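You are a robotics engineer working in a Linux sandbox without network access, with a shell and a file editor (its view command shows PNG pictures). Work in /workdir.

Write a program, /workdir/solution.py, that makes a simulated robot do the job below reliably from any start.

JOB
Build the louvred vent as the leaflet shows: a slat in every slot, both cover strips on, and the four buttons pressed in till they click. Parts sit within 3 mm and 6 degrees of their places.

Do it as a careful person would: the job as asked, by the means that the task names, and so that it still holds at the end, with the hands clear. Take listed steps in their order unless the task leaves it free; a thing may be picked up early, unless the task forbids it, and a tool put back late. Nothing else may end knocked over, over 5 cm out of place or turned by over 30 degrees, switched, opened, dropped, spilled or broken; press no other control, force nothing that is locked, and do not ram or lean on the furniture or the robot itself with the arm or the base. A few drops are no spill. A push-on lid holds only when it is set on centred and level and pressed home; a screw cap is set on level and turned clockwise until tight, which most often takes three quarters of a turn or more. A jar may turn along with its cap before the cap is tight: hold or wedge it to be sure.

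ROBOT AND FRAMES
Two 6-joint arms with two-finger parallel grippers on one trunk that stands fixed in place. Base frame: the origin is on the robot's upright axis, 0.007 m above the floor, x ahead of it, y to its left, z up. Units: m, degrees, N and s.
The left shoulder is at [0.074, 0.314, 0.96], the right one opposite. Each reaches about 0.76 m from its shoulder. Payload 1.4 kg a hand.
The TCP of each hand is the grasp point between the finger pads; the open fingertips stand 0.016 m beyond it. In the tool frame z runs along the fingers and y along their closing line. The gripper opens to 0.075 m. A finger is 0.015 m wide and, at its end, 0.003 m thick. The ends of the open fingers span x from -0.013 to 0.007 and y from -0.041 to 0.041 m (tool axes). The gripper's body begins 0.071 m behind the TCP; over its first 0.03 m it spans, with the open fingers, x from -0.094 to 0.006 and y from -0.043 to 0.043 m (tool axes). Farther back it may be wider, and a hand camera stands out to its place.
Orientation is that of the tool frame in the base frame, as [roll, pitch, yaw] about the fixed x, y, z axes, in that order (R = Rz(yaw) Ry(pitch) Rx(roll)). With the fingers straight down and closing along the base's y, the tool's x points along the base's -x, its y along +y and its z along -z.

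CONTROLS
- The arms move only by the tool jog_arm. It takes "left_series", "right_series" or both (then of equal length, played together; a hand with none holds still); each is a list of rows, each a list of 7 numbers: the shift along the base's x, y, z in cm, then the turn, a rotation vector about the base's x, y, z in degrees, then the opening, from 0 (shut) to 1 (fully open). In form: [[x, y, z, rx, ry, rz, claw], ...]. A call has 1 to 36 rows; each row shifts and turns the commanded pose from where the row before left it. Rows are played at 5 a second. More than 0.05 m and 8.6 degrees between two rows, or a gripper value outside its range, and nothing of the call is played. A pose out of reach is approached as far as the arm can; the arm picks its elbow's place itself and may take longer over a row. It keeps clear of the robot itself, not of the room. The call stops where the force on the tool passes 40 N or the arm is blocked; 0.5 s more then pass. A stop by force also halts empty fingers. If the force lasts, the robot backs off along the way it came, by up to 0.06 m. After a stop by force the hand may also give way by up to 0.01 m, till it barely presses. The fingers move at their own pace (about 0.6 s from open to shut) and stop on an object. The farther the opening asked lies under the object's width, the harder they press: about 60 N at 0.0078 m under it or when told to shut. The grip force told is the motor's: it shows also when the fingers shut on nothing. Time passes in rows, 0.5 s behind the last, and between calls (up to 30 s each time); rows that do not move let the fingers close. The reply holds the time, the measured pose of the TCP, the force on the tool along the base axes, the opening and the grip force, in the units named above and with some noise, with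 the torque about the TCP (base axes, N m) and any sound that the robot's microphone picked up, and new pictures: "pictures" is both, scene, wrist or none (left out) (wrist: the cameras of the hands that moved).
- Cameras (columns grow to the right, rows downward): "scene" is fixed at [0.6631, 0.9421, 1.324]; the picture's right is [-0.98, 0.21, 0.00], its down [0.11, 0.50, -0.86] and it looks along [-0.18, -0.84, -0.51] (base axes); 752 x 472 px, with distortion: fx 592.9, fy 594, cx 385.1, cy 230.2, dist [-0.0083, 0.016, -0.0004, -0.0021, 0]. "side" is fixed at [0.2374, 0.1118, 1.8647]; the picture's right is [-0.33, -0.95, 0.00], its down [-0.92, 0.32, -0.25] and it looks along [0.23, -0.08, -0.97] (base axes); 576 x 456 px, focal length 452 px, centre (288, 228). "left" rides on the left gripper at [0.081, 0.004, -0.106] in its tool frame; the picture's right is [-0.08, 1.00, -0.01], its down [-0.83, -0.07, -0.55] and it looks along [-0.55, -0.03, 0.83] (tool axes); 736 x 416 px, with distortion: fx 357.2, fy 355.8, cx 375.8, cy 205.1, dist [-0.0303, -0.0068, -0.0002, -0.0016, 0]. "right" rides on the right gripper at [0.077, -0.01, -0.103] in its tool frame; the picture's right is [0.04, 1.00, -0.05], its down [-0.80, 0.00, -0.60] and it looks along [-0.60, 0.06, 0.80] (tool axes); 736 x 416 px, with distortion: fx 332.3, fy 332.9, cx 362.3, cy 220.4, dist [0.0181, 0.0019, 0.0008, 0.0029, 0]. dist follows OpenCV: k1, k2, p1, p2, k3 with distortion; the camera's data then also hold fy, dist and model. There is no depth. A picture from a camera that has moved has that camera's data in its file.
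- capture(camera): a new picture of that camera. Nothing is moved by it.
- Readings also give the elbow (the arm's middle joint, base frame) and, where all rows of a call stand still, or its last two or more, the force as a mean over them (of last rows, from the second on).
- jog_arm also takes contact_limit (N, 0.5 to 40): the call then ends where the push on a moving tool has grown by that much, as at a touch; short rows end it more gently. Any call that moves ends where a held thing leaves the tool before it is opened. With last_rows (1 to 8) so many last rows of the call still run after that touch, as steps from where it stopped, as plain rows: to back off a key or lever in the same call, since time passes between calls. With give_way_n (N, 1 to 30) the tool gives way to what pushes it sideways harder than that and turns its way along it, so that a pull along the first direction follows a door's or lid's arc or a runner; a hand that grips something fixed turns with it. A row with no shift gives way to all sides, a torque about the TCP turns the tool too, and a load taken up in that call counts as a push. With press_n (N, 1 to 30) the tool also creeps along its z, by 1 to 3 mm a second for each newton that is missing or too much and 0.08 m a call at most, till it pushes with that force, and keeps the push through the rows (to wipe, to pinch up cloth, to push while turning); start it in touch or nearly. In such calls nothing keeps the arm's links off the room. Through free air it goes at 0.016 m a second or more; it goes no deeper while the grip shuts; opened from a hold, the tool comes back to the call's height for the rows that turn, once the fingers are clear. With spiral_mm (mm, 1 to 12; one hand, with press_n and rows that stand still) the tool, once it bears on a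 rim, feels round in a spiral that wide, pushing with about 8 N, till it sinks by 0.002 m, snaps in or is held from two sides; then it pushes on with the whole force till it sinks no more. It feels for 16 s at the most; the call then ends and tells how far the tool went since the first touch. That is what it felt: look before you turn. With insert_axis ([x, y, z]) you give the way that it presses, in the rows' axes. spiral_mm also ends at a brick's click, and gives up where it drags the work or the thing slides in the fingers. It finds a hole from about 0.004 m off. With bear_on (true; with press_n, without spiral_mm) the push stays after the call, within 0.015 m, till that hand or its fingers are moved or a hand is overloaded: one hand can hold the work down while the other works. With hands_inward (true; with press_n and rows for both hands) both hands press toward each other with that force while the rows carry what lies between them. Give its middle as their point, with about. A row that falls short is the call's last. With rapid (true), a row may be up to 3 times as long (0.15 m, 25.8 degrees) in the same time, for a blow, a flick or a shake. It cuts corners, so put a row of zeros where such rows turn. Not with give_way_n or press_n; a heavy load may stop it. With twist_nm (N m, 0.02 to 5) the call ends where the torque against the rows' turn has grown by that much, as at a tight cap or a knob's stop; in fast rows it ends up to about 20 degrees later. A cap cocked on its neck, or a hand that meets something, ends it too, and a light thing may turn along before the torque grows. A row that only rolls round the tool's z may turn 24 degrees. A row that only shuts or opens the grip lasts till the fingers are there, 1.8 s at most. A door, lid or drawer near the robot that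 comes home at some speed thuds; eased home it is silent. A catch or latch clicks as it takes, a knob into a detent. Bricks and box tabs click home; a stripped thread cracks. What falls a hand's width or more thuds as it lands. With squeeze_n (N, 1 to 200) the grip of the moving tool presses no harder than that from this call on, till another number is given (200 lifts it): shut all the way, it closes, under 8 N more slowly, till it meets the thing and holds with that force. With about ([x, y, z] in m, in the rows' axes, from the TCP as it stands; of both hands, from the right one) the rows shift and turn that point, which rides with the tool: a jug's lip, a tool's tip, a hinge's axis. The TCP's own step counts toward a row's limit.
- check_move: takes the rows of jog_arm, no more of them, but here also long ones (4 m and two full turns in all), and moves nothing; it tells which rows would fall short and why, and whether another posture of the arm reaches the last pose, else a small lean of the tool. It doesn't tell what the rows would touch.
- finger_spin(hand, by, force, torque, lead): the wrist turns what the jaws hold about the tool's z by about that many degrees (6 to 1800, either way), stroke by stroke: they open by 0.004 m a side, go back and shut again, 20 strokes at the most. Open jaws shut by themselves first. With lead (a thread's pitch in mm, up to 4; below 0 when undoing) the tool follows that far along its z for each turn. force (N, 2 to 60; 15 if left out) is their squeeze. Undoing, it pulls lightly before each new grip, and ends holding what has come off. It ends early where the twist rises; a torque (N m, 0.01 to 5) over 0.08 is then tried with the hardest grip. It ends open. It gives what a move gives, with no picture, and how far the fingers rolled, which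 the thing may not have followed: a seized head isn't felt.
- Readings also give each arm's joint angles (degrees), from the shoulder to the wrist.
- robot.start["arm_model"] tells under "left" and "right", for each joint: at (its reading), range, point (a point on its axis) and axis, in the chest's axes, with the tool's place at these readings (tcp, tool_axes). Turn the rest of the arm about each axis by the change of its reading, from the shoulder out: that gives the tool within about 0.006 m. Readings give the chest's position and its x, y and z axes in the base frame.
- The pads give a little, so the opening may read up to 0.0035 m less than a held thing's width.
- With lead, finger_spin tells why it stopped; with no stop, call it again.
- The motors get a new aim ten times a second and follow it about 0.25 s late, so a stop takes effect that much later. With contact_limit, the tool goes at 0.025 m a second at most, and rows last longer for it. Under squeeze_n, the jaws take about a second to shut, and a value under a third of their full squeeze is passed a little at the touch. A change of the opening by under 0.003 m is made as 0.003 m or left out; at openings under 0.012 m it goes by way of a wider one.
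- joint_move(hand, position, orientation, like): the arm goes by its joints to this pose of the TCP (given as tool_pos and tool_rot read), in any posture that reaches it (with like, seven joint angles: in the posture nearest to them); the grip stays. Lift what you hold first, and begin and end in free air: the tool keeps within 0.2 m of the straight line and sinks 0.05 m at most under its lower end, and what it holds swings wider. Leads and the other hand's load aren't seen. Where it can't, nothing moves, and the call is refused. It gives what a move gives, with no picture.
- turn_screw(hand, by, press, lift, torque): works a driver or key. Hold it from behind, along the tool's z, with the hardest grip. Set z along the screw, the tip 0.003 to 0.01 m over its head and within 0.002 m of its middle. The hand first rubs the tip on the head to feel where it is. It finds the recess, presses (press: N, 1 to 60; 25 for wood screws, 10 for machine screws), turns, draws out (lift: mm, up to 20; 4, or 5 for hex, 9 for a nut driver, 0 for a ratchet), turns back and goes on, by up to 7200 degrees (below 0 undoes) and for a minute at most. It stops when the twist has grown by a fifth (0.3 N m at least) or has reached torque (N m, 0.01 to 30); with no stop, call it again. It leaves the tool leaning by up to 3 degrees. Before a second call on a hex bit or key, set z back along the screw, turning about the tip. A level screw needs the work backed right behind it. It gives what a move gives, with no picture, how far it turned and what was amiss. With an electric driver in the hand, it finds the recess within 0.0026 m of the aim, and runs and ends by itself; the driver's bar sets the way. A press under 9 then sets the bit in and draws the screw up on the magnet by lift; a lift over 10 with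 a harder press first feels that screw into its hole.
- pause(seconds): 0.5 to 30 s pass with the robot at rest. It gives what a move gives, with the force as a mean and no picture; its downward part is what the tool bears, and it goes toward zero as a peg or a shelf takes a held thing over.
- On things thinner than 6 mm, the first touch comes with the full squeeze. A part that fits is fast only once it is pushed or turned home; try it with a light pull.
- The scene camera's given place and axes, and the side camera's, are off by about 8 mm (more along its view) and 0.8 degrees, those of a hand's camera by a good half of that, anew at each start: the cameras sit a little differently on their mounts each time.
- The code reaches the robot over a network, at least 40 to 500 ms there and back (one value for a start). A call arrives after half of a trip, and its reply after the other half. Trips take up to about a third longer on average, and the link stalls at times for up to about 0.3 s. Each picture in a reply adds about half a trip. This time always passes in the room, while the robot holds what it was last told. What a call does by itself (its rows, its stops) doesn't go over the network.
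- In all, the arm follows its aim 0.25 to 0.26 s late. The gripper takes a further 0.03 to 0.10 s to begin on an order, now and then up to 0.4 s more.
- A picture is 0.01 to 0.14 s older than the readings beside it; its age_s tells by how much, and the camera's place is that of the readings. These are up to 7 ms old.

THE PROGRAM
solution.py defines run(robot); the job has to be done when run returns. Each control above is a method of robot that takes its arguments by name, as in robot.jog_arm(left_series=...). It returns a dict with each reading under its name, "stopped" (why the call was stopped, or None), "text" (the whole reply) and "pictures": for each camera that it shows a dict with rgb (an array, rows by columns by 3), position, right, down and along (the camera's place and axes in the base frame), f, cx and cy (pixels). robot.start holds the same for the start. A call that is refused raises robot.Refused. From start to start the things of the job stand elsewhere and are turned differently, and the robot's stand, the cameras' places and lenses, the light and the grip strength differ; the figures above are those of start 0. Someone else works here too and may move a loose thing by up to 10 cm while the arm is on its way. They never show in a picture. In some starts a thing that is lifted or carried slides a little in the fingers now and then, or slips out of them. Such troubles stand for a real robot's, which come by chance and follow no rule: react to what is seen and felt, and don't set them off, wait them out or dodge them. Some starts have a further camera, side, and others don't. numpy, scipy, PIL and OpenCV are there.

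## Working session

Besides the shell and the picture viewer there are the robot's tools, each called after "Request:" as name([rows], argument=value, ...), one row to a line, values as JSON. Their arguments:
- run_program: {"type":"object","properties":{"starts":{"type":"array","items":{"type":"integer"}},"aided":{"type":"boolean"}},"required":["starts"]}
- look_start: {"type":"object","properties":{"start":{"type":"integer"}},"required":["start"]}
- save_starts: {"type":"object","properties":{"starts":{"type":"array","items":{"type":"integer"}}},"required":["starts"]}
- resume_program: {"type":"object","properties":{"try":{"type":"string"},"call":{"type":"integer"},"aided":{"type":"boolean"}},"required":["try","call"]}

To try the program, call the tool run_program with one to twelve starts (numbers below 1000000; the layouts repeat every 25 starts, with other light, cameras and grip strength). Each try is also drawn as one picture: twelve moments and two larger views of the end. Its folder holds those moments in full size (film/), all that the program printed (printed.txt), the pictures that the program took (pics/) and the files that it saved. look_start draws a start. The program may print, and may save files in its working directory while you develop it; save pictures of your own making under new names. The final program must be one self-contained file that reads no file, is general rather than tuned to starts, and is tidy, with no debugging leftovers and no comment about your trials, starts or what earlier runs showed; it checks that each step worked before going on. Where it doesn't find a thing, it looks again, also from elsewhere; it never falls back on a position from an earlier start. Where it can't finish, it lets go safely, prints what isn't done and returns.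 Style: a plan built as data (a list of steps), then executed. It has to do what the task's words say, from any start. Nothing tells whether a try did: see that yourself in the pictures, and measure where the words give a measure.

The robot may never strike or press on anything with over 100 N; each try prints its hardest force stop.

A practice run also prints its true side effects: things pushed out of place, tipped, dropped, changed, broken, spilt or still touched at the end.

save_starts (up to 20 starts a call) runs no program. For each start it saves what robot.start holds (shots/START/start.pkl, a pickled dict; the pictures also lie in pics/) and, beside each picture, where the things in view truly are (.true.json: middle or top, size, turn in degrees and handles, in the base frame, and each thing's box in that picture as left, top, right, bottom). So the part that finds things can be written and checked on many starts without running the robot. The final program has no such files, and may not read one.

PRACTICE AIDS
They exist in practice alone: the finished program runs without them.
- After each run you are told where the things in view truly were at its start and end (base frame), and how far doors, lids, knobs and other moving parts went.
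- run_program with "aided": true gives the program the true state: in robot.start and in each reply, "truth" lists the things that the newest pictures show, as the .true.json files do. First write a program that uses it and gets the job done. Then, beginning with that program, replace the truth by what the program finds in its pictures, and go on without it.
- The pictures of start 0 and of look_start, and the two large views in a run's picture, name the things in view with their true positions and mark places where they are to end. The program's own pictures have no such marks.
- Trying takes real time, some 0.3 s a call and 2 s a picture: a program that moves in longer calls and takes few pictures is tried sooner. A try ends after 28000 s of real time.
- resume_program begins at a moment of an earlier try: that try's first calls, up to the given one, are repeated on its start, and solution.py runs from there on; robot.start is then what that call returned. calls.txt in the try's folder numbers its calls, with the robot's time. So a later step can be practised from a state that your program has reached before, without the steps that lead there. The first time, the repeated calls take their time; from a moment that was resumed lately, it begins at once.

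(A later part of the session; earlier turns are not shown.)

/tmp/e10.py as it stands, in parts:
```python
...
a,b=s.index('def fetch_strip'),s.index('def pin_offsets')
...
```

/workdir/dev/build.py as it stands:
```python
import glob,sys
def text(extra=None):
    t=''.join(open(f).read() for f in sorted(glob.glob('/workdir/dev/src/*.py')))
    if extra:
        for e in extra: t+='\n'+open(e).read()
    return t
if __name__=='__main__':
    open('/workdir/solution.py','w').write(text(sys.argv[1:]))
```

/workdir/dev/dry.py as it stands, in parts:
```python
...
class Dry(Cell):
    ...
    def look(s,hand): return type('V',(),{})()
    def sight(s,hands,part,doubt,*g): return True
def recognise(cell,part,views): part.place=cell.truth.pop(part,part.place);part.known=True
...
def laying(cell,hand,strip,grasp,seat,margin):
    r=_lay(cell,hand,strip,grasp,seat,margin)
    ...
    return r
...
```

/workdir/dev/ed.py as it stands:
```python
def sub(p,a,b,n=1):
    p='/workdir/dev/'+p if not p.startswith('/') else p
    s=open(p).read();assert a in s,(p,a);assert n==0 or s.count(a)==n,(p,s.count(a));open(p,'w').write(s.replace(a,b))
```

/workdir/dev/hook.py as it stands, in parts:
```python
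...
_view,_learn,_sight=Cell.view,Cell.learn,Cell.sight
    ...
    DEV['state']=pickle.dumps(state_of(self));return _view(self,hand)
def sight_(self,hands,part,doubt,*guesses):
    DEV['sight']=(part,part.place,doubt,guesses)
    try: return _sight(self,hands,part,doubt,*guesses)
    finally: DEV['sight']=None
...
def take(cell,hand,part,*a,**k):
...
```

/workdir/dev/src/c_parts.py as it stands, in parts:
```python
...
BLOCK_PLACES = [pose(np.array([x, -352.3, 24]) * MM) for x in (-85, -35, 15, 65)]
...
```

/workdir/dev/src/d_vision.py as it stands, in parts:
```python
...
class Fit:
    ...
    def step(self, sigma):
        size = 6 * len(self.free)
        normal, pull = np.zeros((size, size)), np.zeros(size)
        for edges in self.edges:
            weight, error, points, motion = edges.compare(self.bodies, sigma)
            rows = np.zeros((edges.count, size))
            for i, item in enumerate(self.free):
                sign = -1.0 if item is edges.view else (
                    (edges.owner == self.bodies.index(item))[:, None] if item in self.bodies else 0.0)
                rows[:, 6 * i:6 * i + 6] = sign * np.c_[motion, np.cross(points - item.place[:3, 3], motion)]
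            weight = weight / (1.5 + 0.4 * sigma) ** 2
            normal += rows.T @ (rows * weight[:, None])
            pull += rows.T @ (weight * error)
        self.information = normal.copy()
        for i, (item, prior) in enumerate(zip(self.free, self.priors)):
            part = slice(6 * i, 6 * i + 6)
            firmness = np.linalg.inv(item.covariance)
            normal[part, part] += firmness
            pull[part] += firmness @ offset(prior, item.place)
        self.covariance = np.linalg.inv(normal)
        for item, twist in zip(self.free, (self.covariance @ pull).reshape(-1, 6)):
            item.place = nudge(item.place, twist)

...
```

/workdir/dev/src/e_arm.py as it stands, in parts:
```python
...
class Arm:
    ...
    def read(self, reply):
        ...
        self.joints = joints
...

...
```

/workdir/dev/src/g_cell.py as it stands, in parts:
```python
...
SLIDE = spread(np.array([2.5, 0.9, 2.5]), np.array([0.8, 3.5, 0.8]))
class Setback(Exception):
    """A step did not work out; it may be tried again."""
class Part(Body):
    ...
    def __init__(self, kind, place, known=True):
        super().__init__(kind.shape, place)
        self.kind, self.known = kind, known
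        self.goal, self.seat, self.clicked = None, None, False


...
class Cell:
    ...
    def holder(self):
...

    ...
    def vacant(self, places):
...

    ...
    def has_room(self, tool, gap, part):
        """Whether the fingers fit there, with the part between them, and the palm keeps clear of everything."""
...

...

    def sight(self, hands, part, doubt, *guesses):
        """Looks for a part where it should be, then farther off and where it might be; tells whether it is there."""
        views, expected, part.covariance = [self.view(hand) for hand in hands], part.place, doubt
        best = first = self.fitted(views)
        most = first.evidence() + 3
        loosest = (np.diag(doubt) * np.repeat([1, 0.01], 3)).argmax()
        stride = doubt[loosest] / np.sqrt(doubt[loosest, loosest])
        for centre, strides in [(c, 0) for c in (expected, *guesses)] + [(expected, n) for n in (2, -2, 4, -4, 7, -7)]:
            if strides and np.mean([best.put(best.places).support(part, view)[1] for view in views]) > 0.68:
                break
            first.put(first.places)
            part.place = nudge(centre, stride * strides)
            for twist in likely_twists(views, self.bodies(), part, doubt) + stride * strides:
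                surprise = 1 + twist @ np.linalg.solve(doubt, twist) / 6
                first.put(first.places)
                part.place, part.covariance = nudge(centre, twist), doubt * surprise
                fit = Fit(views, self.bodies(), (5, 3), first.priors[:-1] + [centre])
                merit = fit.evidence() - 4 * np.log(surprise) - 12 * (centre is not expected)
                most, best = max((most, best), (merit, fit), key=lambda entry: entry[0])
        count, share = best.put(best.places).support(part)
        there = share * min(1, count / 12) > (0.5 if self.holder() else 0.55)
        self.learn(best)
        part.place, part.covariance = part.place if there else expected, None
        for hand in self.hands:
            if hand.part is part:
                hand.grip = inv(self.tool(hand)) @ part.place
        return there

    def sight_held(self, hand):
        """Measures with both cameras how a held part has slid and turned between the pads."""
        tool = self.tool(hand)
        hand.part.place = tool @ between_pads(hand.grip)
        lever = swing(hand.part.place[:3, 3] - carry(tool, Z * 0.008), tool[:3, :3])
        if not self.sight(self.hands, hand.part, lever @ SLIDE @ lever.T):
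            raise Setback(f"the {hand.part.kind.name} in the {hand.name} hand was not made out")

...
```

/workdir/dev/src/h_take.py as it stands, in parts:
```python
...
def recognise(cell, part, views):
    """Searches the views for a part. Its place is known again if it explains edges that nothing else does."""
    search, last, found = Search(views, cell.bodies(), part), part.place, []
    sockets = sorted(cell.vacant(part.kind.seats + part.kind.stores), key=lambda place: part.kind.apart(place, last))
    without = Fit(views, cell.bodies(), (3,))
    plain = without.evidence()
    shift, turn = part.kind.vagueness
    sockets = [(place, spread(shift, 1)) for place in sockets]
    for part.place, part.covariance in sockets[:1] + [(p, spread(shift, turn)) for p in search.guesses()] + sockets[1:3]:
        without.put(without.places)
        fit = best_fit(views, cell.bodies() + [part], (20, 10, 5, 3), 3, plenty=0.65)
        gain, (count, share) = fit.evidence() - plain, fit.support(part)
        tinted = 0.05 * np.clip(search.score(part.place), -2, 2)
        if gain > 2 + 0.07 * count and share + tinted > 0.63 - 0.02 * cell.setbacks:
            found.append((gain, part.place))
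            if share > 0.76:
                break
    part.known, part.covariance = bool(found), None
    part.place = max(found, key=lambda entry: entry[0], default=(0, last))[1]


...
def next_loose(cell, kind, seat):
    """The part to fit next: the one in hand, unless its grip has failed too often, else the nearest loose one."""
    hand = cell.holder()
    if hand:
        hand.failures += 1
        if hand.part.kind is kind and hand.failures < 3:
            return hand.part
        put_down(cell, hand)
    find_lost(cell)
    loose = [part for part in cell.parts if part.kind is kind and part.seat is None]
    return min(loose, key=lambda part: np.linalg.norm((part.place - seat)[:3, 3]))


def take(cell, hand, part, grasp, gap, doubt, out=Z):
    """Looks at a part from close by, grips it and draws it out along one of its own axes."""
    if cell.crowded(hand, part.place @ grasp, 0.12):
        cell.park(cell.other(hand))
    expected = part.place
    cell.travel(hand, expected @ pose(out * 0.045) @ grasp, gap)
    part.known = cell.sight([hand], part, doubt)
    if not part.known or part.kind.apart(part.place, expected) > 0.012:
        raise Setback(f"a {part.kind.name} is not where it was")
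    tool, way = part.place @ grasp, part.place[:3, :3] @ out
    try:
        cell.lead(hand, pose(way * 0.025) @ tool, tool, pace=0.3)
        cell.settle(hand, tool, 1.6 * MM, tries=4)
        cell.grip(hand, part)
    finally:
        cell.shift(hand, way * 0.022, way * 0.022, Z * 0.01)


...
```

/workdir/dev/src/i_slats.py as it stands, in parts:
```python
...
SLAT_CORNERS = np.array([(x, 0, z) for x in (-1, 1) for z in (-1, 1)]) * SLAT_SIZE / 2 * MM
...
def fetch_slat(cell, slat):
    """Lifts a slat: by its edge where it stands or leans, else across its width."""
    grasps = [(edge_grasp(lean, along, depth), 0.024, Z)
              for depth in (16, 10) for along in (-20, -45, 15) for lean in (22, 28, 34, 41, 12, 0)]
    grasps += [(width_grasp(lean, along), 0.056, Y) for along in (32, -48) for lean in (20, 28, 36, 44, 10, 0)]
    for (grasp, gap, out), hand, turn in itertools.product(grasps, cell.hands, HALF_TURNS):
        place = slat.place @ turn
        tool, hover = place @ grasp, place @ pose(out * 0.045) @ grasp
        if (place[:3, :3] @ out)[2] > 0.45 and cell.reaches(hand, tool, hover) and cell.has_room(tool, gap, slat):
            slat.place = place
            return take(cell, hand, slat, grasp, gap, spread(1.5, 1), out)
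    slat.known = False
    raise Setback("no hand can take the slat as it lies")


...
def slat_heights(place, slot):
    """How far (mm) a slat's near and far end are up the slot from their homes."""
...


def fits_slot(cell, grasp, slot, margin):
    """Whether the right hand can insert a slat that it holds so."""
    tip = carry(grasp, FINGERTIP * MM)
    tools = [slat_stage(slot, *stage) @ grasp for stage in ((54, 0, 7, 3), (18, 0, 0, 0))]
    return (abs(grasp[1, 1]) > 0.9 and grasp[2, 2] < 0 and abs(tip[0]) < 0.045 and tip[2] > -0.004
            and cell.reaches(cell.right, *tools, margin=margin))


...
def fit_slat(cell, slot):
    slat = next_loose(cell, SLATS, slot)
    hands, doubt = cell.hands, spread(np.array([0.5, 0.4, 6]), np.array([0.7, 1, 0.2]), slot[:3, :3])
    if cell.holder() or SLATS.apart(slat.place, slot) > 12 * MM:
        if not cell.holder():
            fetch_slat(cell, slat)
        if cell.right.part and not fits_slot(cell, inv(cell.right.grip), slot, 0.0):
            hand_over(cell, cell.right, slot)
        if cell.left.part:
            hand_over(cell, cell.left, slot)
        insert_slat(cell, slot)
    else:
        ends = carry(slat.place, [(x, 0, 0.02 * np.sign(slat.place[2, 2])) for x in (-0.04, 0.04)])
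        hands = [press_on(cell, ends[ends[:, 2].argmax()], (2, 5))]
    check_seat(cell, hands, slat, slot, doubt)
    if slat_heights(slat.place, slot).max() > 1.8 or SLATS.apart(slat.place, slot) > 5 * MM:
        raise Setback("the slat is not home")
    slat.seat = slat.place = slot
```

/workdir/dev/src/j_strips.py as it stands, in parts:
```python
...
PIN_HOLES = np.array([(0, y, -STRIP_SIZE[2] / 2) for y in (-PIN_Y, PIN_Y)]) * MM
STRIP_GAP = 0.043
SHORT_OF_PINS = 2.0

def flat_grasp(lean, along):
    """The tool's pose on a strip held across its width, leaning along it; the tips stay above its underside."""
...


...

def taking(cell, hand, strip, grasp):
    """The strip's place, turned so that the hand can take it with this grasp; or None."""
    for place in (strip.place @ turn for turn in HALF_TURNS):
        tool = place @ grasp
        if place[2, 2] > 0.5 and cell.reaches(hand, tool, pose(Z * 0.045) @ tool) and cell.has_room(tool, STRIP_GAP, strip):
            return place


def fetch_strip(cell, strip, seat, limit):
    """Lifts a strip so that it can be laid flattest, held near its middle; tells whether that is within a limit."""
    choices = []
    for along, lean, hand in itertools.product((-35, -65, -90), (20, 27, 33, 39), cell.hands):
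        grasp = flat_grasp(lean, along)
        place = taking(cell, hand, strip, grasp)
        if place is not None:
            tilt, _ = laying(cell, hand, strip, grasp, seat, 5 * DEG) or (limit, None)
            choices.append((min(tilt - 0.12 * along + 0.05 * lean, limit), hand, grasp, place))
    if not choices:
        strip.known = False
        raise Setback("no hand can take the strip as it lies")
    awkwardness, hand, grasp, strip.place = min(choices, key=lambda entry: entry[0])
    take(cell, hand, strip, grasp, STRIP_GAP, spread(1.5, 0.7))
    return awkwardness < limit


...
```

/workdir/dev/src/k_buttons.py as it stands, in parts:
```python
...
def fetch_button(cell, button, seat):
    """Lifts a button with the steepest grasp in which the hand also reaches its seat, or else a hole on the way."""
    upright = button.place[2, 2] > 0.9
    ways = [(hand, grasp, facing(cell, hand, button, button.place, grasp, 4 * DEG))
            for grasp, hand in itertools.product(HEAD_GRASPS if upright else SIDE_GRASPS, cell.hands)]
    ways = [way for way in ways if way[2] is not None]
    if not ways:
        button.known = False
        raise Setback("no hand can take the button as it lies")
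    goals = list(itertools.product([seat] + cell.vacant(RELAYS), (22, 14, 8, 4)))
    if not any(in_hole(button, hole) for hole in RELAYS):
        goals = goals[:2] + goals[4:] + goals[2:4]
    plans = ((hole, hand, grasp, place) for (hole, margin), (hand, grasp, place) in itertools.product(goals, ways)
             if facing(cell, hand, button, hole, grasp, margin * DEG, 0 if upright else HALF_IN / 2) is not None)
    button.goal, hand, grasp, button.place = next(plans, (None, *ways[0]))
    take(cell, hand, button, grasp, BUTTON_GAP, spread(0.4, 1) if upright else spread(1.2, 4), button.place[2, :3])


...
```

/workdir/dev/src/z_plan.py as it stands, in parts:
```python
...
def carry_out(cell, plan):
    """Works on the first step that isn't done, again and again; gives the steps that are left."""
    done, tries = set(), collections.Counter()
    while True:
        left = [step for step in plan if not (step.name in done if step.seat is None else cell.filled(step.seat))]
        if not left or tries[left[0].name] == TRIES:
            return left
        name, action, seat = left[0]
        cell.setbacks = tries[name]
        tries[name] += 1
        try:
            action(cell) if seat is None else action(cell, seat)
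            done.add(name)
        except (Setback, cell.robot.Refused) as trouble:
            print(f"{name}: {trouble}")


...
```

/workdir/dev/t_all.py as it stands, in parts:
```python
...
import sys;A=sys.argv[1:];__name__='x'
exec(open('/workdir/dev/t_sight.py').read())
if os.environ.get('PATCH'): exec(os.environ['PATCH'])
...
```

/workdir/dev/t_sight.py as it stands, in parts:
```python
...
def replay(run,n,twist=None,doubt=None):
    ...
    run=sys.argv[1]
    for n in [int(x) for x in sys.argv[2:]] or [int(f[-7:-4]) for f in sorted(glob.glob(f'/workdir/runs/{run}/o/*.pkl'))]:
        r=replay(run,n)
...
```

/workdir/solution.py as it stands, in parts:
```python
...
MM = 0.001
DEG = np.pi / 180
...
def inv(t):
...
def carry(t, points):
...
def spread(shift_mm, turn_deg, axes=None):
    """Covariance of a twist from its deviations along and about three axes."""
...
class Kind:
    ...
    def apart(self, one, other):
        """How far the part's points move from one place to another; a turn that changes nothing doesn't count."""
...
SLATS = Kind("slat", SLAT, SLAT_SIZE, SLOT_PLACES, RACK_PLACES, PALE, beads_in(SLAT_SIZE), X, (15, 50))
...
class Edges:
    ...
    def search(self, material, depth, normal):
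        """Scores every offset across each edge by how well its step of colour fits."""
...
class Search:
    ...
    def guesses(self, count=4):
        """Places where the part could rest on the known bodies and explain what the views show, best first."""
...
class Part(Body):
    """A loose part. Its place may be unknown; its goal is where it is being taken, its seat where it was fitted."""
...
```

View /tmp/m.png

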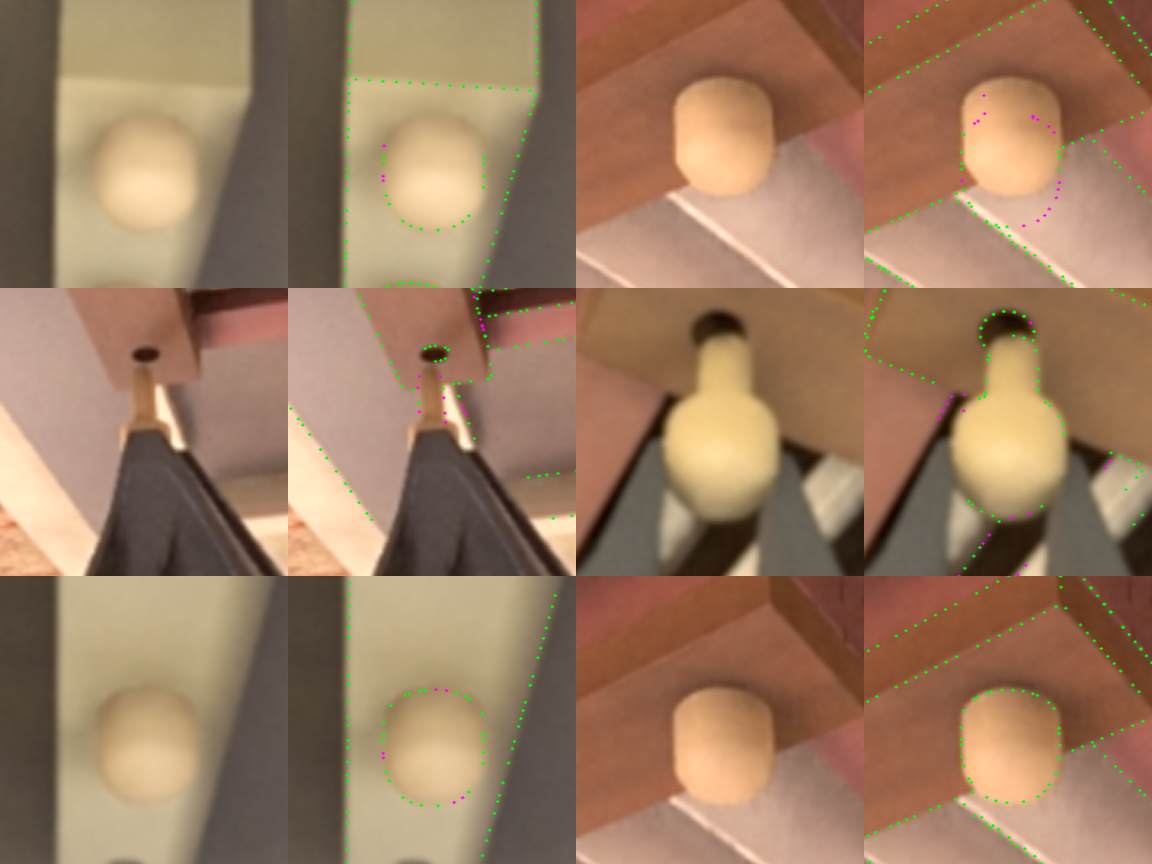

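```bash
cd /workdir && cat > /tmp/pick.py <<'EOF'
import sys;A=sys.argv[1:];__name__='x'
exec(open('/workdir/dev/t_sight.py').read())
pres=[];absent=[]
for run in sorted(glob.glob('/workdir/runs/02[126]*'))[int(A[0])::2]:
    run=run.split('/')[-1]
    for f in sorted(glob.glob(f'/workdir/runs/{run}/o/*.pkl'))[50:]:
        d=pickle.load(open(f,'rb'))
        if not d['doubts'] or list(d['doubts'])[0]<9 or len(d['views'])>1: continue
        i=list(d['doubts'])[0]
        if d['state']['parts'][i]['place'][1,3]>-.3: continue
        n=int(f[-7:-4]);r=replay(run,n);pres.append((r['sup'][0][1],r['sup'][0][0],run[1:].replace('_start','/'),n))
        c=r['cell'];vac=[v for v in c.vacant(BLOCK_PLACES) if np.linalg.norm(v[:3,3]-r['before'][:3,3])<.06]
        if vac: r=replay(run,n,lambda *a:vac[0]);absent.append((r['sup'][0][1],r['sup'][0][0]))
print(len(pres),sorted(pres)[:6]);print(len(absent),sorted(absent)[-8:])
EOF
export OMP_NUM_THREADS=1 OPENBLAS_NUM_THREADS=1; (python3 /tmp/pick.py 0 > /tmp/a.txt 2>&1 &); python3 /tmp/pick.py 1; sleep 20; cat /tmp/a.txt
```

```text
45 [(0.62, 31, '21/6', 68), (0.63, 22, '26/28', 99), (0.65, 28, '22/11', 73), (0.68, 31, '21/6', 71), (0.7, 31, '21/2', 65), (0.7, 32, '26/21', 75)]
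22 [(0.2, 23), (0.22, 22), (0.22, 23), (0.23, 20), (0.27, 21), (0.33, 18), (0.36, 21), (0.43, 18)]
37 [(0.57, 29, '26/17', 100), (0.61, 18, '26/17', 95), (0.65, 31, '22/10', 68), (0.66, 30, '26/20', 99), (0.66, 31, '22/10', 62), (0.66, 32, '22/10', 65)]
18 [(0.17, 38), (0.26, 17), (0.27, 20), (0.29, 20), (0.41, 19), (0.41, 20), (0.44, 19), (0.44, 21)]
```

```bash
cd /workdir && cat > /tmp/e15.py <<'EOF'
exec(open('/workdir/dev/ed.py').read())
# thresholds
sub('src/g_cell.py','''    def sight(self, hands, part, doubt, *guesses):
        """Looks for a part where it should be, then farther off and where it might be; tells whether it is there."""
''','''    def sight(self, hands, part, doubt, *guesses, needed=0.55):
        """Looks for a part where it should be, then farther off and where it might be.

        Tells whether the needed share of its edges was found.
        """
''')
sub('src/g_cell.py','> (0.5 if self.holder() else 0.55)','> needed')
sub('src/g_cell.py','lever @ SLIDE @ lever.T):','lever @ SLIDE @ lever.T, needed=0.5):')
sub('src/h_take.py','cell.sight([hand], part, doubt)','cell.sight([hand], part, doubt, needed=0.49 - 0.02 * cell.setbacks)')
sub('src/h_take.py','''    sockets = [(place, spread(shift, 1)) for place in sockets]
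    for part.place, part.covariance in sockets[:1] + [(p, spread(shift, turn)) for p in search.guesses()] + sockets[1:3]:
''','''    sockets = [(place, spread(shift, 1), 0.6) for place in sockets]
    anywhere = [(place, spread(shift, turn), 0.63) for place in search.guesses()]
    for part.place, part.covariance, needed in sockets[:1] + anywhere + sockets[1:3]:
''')
sub('src/h_take.py','share + tinted > 0.63 - 0.02','share + tinted > needed - 0.02')
sub('hook.py','def sight_(self,hands,part,doubt,*guesses):','def sight_(self,hands,part,doubt,*guesses,**k):')
sub('hook.py','_sight(self,hands,part,doubt,*guesses)','_sight(self,hands,part,doubt,*guesses,**k)')
sub('dry.py','doubt,*g)','doubt,*g,**k)');sub('fuzz.py','doubt,*g)','doubt,*g,**k)')
# order of taking
sub('src/g_cell.py','''        self.goal, self.seat, self.clicked = None, None, False
''','''        self.goal, self.seat, self.clicked, self.passed_over = None, None, False, 0

    def pass_over(self):
        """Leaves the part for later, and has it looked at anew."""
        self.known, self.passed_over = False, self.passed_over + 1
        raise Setback(f"no hand can take a {self.kind.name} as it lies")
''')
sub('src/i_slats.py','''    slat.known = False
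    raise Setback("no hand can take the slat as it lies")
''','''    slat.pass_over()
''')
sub('src/j_strips.py','''        strip.known = False
        raise Setback("no hand can take the strip as it lies")
''','''        strip.pass_over()
''')
sub('src/k_buttons.py','''        button.known = False
        raise Setback("no hand can take the button as it lies")
''','''        button.pass_over()
''')
sub('src/h_take.py','''    """The part to fit next: the one in hand, unless its grip has failed too often, else the nearest loose one."""
''','''    """The part to fit next: the one in hand, unless its grip has failed too often, else one near and on top."""
''')
sub('src/h_take.py','''    return min(loose, key=lambda part: np.linalg.norm((part.place - seat)[:3, 3]))
''','''    return min(loose, key=lambda p: (p.passed_over, np.linalg.norm((p.place - seat)[:3, 3]) - 10 * p.place[2, 3]))
''')
# slats part way in
sub('src/i_slats.py','''def fits_slot(''','''def in_slot(place, slot, height):
    """Whether both ends of a slat are in line with a slot, and less than so far (mm) from home."""
    ends = np.abs(carry(inv(slot) @ place, SLAT_CORNERS))
    return ends[:, 0].max() < 0.079 and ends[:, 1].max() < 8 * MM and slat_heights(place, slot).max() < height


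def fits_slot(''')
sub('src/i_slats.py','if cell.holder() or SLATS.apart(slat.place, slot) > 12 * MM:','if cell.holder() or not in_slot(slat.place, slot, 22):')
# more strip grasps
sub('src/j_strips.py','''    for along, lean, hand in itertools.product((-35, -65, -90), (20, 27, 33, 39), cell.hands):
        grasp = flat_grasp(lean, along)
        place = taking(cell, hand, strip, grasp)
        if place is not None:
            tilt, _ = laying(cell, hand, strip, grasp, seat, 5 * DEG) or (limit, None)
            choices.append((min(tilt - 0.12 * along + 0.05 * lean, limit), hand, grasp, place))
    if not choices:
        strip.pass_over()
    awkwardness, hand, grasp, strip.place = min(choices, key=lambda entry: entry[0])
    take(cell, hand, strip, grasp, STRIP_GAP, spread(1.5, 0.7))
    return awkwardness < limit
''','''    for gap, alongs, leans in STRIP_GRASPS:
        for along, lean, hand in itertools.product(alongs, leans, cell.hands):
            grasp = flat_grasp(lean, along)
            place = taking(cell, hand, strip, grasp, gap)
            if place is not None:
                tilt, _ = laying(cell, hand, strip, grasp, seat, 5 * DEG) or (limit, None)
                choices.append((min(tilt + 0.12 * abs(along) + 0.05 * lean, limit), hand, grasp, place))
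        if choices:
            awkwardness, hand, grasp, strip.place = min(choices, key=lambda entry: entry[0])
            take(cell, hand, strip, grasp, gap, spread(1.5, 0.7))
            return awkwardness < limit
    strip.pass_over()
''')
sub('src/j_strips.py','''STRIP_GAP = 0.043
''','''STRIP_GRASPS = [(0.043, (-35, -65, -90), (20, 27, 33, 39)),     # opening, places along it, leans: usual and tight
                (0.036, (-35, 0, -65, 35, -90, 70, -120), (20, 33, 8, 44))]
''')
sub('src/j_strips.py','def taking(cell, hand, strip, grasp):','def taking(cell, hand, strip, grasp, gap):')
sub('src/j_strips.py','cell.has_room(tool, STRIP_GAP, strip)','cell.has_room(tool, gap, strip)')
sub('src/z_plan.py','except (Setback, cell.robot.Refused) as trouble:','except (Setback, cell.robot.Refused, ValueError, IndexError, cv2.error) as trouble:')
EOF
python3 /tmp/e15.py; python3 dev/build.py; awk 'length>120 {print FNR": "length}' solution.py; cat > dev/unused.py <<'EOF'
import ast,re,collections
t=open('/workdir/solution.py').read();tree=ast.parse(t)
loads=collections.Counter(n.id for n in ast.walk(tree) if isinstance(n,ast.Name) and isinstance(n.ctx,ast.Load))+collections.Counter(n.attr for n in ast.walk(tree) if isinstance(n,ast.Attribute) and isinstance(n.ctx,ast.Load))
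print('unused defs',[n.name for n in ast.walk(tree) if isinstance(n,(ast.FunctionDef,ast.ClassDef)) and not loads[n.name] and not n.name.startswith('__')])
print('unused names',{n.id for n in ast.walk(tree) if isinstance(n,ast.Name) and not loads[n.id]},{n.attr for n in ast.walk(tree) if isinstance(n,ast.Attribute) and not loads[n.attr]})
for f in ast.walk(tree):
    if isinstance(f,ast.FunctionDef):
        l={n.id for n in ast.walk(f) if isinstance(n,ast.Name) and isinstance(n.ctx,ast.Load)}
        u=({n.id for n in ast.walk(f) if isinstance(n,ast.Name)}|{a.arg for a in f.args.args})-l-{'_'}
        if u: print(f.name,u)
import builtins
st={n.id for n in ast.walk(tree) if isinstance(n,ast.Name) and not isinstance(n.ctx,ast.Load)}|{n.name for n in ast.walk(tree) if isinstance(n,(ast.FunctionDef,ast.ClassDef,ast.ExceptHandler))}|{n.arg for n in ast.walk(tree) if isinstance(n,ast.arg)}|{n.asname or n.name for n in ast.walk(tree) if isinstance(n,ast.alias)}|set(dir(builtins))
print('undefined',{n.id for n in ast.walk(tree) if isinstance(n,ast.Name)}-st)
EOF
python3 dev/unused.py; export OMP_NUM_THREADS=1 OPENBLAS_NUM_THREADS=1; (timeout 500 python3 dev/fuzz.py 25 30 > /tmp/fa.txt 2>&1 &); for s in 1 3 11 12 20; do python3 dev/dry.py $s $s 1| sed 's/sim [0-9]* cpu [0-9]* //'; done; sleep 200; cut -c1-600 /tmp/fa.txt
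```

```text
unused defs ['run']
unused names {'_'} {'information'}
moving {'self'}
undefined set()
1 ok [] worst 1 cover strip 1 take ('l', 12, -39, 41) [] 22/18/0/90 27/18/0/90
3 ok [] worst 5 button 2 set_button ('l', 16, -69, 33) [] 22/18/0/90 27/18/0/90 32/18/0/90
11 ok [] worst 3 button 3 set_button ('r', 28, -37, 32) [] 22/18/0/90
12 ok [] worst 2 button 1 set_button ('l', 16, -71, 39) [] 22/18/0/90 27/18/0/90
20 ok [] worst 5 button 2 set_button ('l', 16, -38, 39) [] 22/18/0/90 27/18/0/90
25 [] 3 []
26 [] 2 []
27 [] 4 []
28 ['slat 7'] 19 ['slat 7: no hand can take a slat as it lies', 'slat 7: no hand can take a slat as it lies', 'slat 7: no hand can take a slat as it lies', 'slat 7: no hand can take a slat as it lies', 'slat 7: no hand can take a slat as it lies', 'slat 7: no hand can take a slat as it lies', 'slat 7: no hand can take a slat as it lies']
29 [] 4 []
30 ['button 1'] 13 ['button 1: stopped*', 'button 1: a button is not where it was', 'button 1: a button is not where it was', 'button 1: stopped*', 'button 1: a button is not where it was', 'button 1: a button is not where it was', 'button 1: a button is not where it was']
```

```bash
cd /workdir && cat > /tmp/e16.py <<'EOF'
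exec(open('/workdir/dev/ed.py').read())
sub('src/d_vision.py','''        self.information = normal.copy()
''','')
EOF
python3 /tmp/e16.py; echo "dict()" > dev/cfg.txt; python3 dev/build.py dev/hook.py
```

```text
(no output)
```

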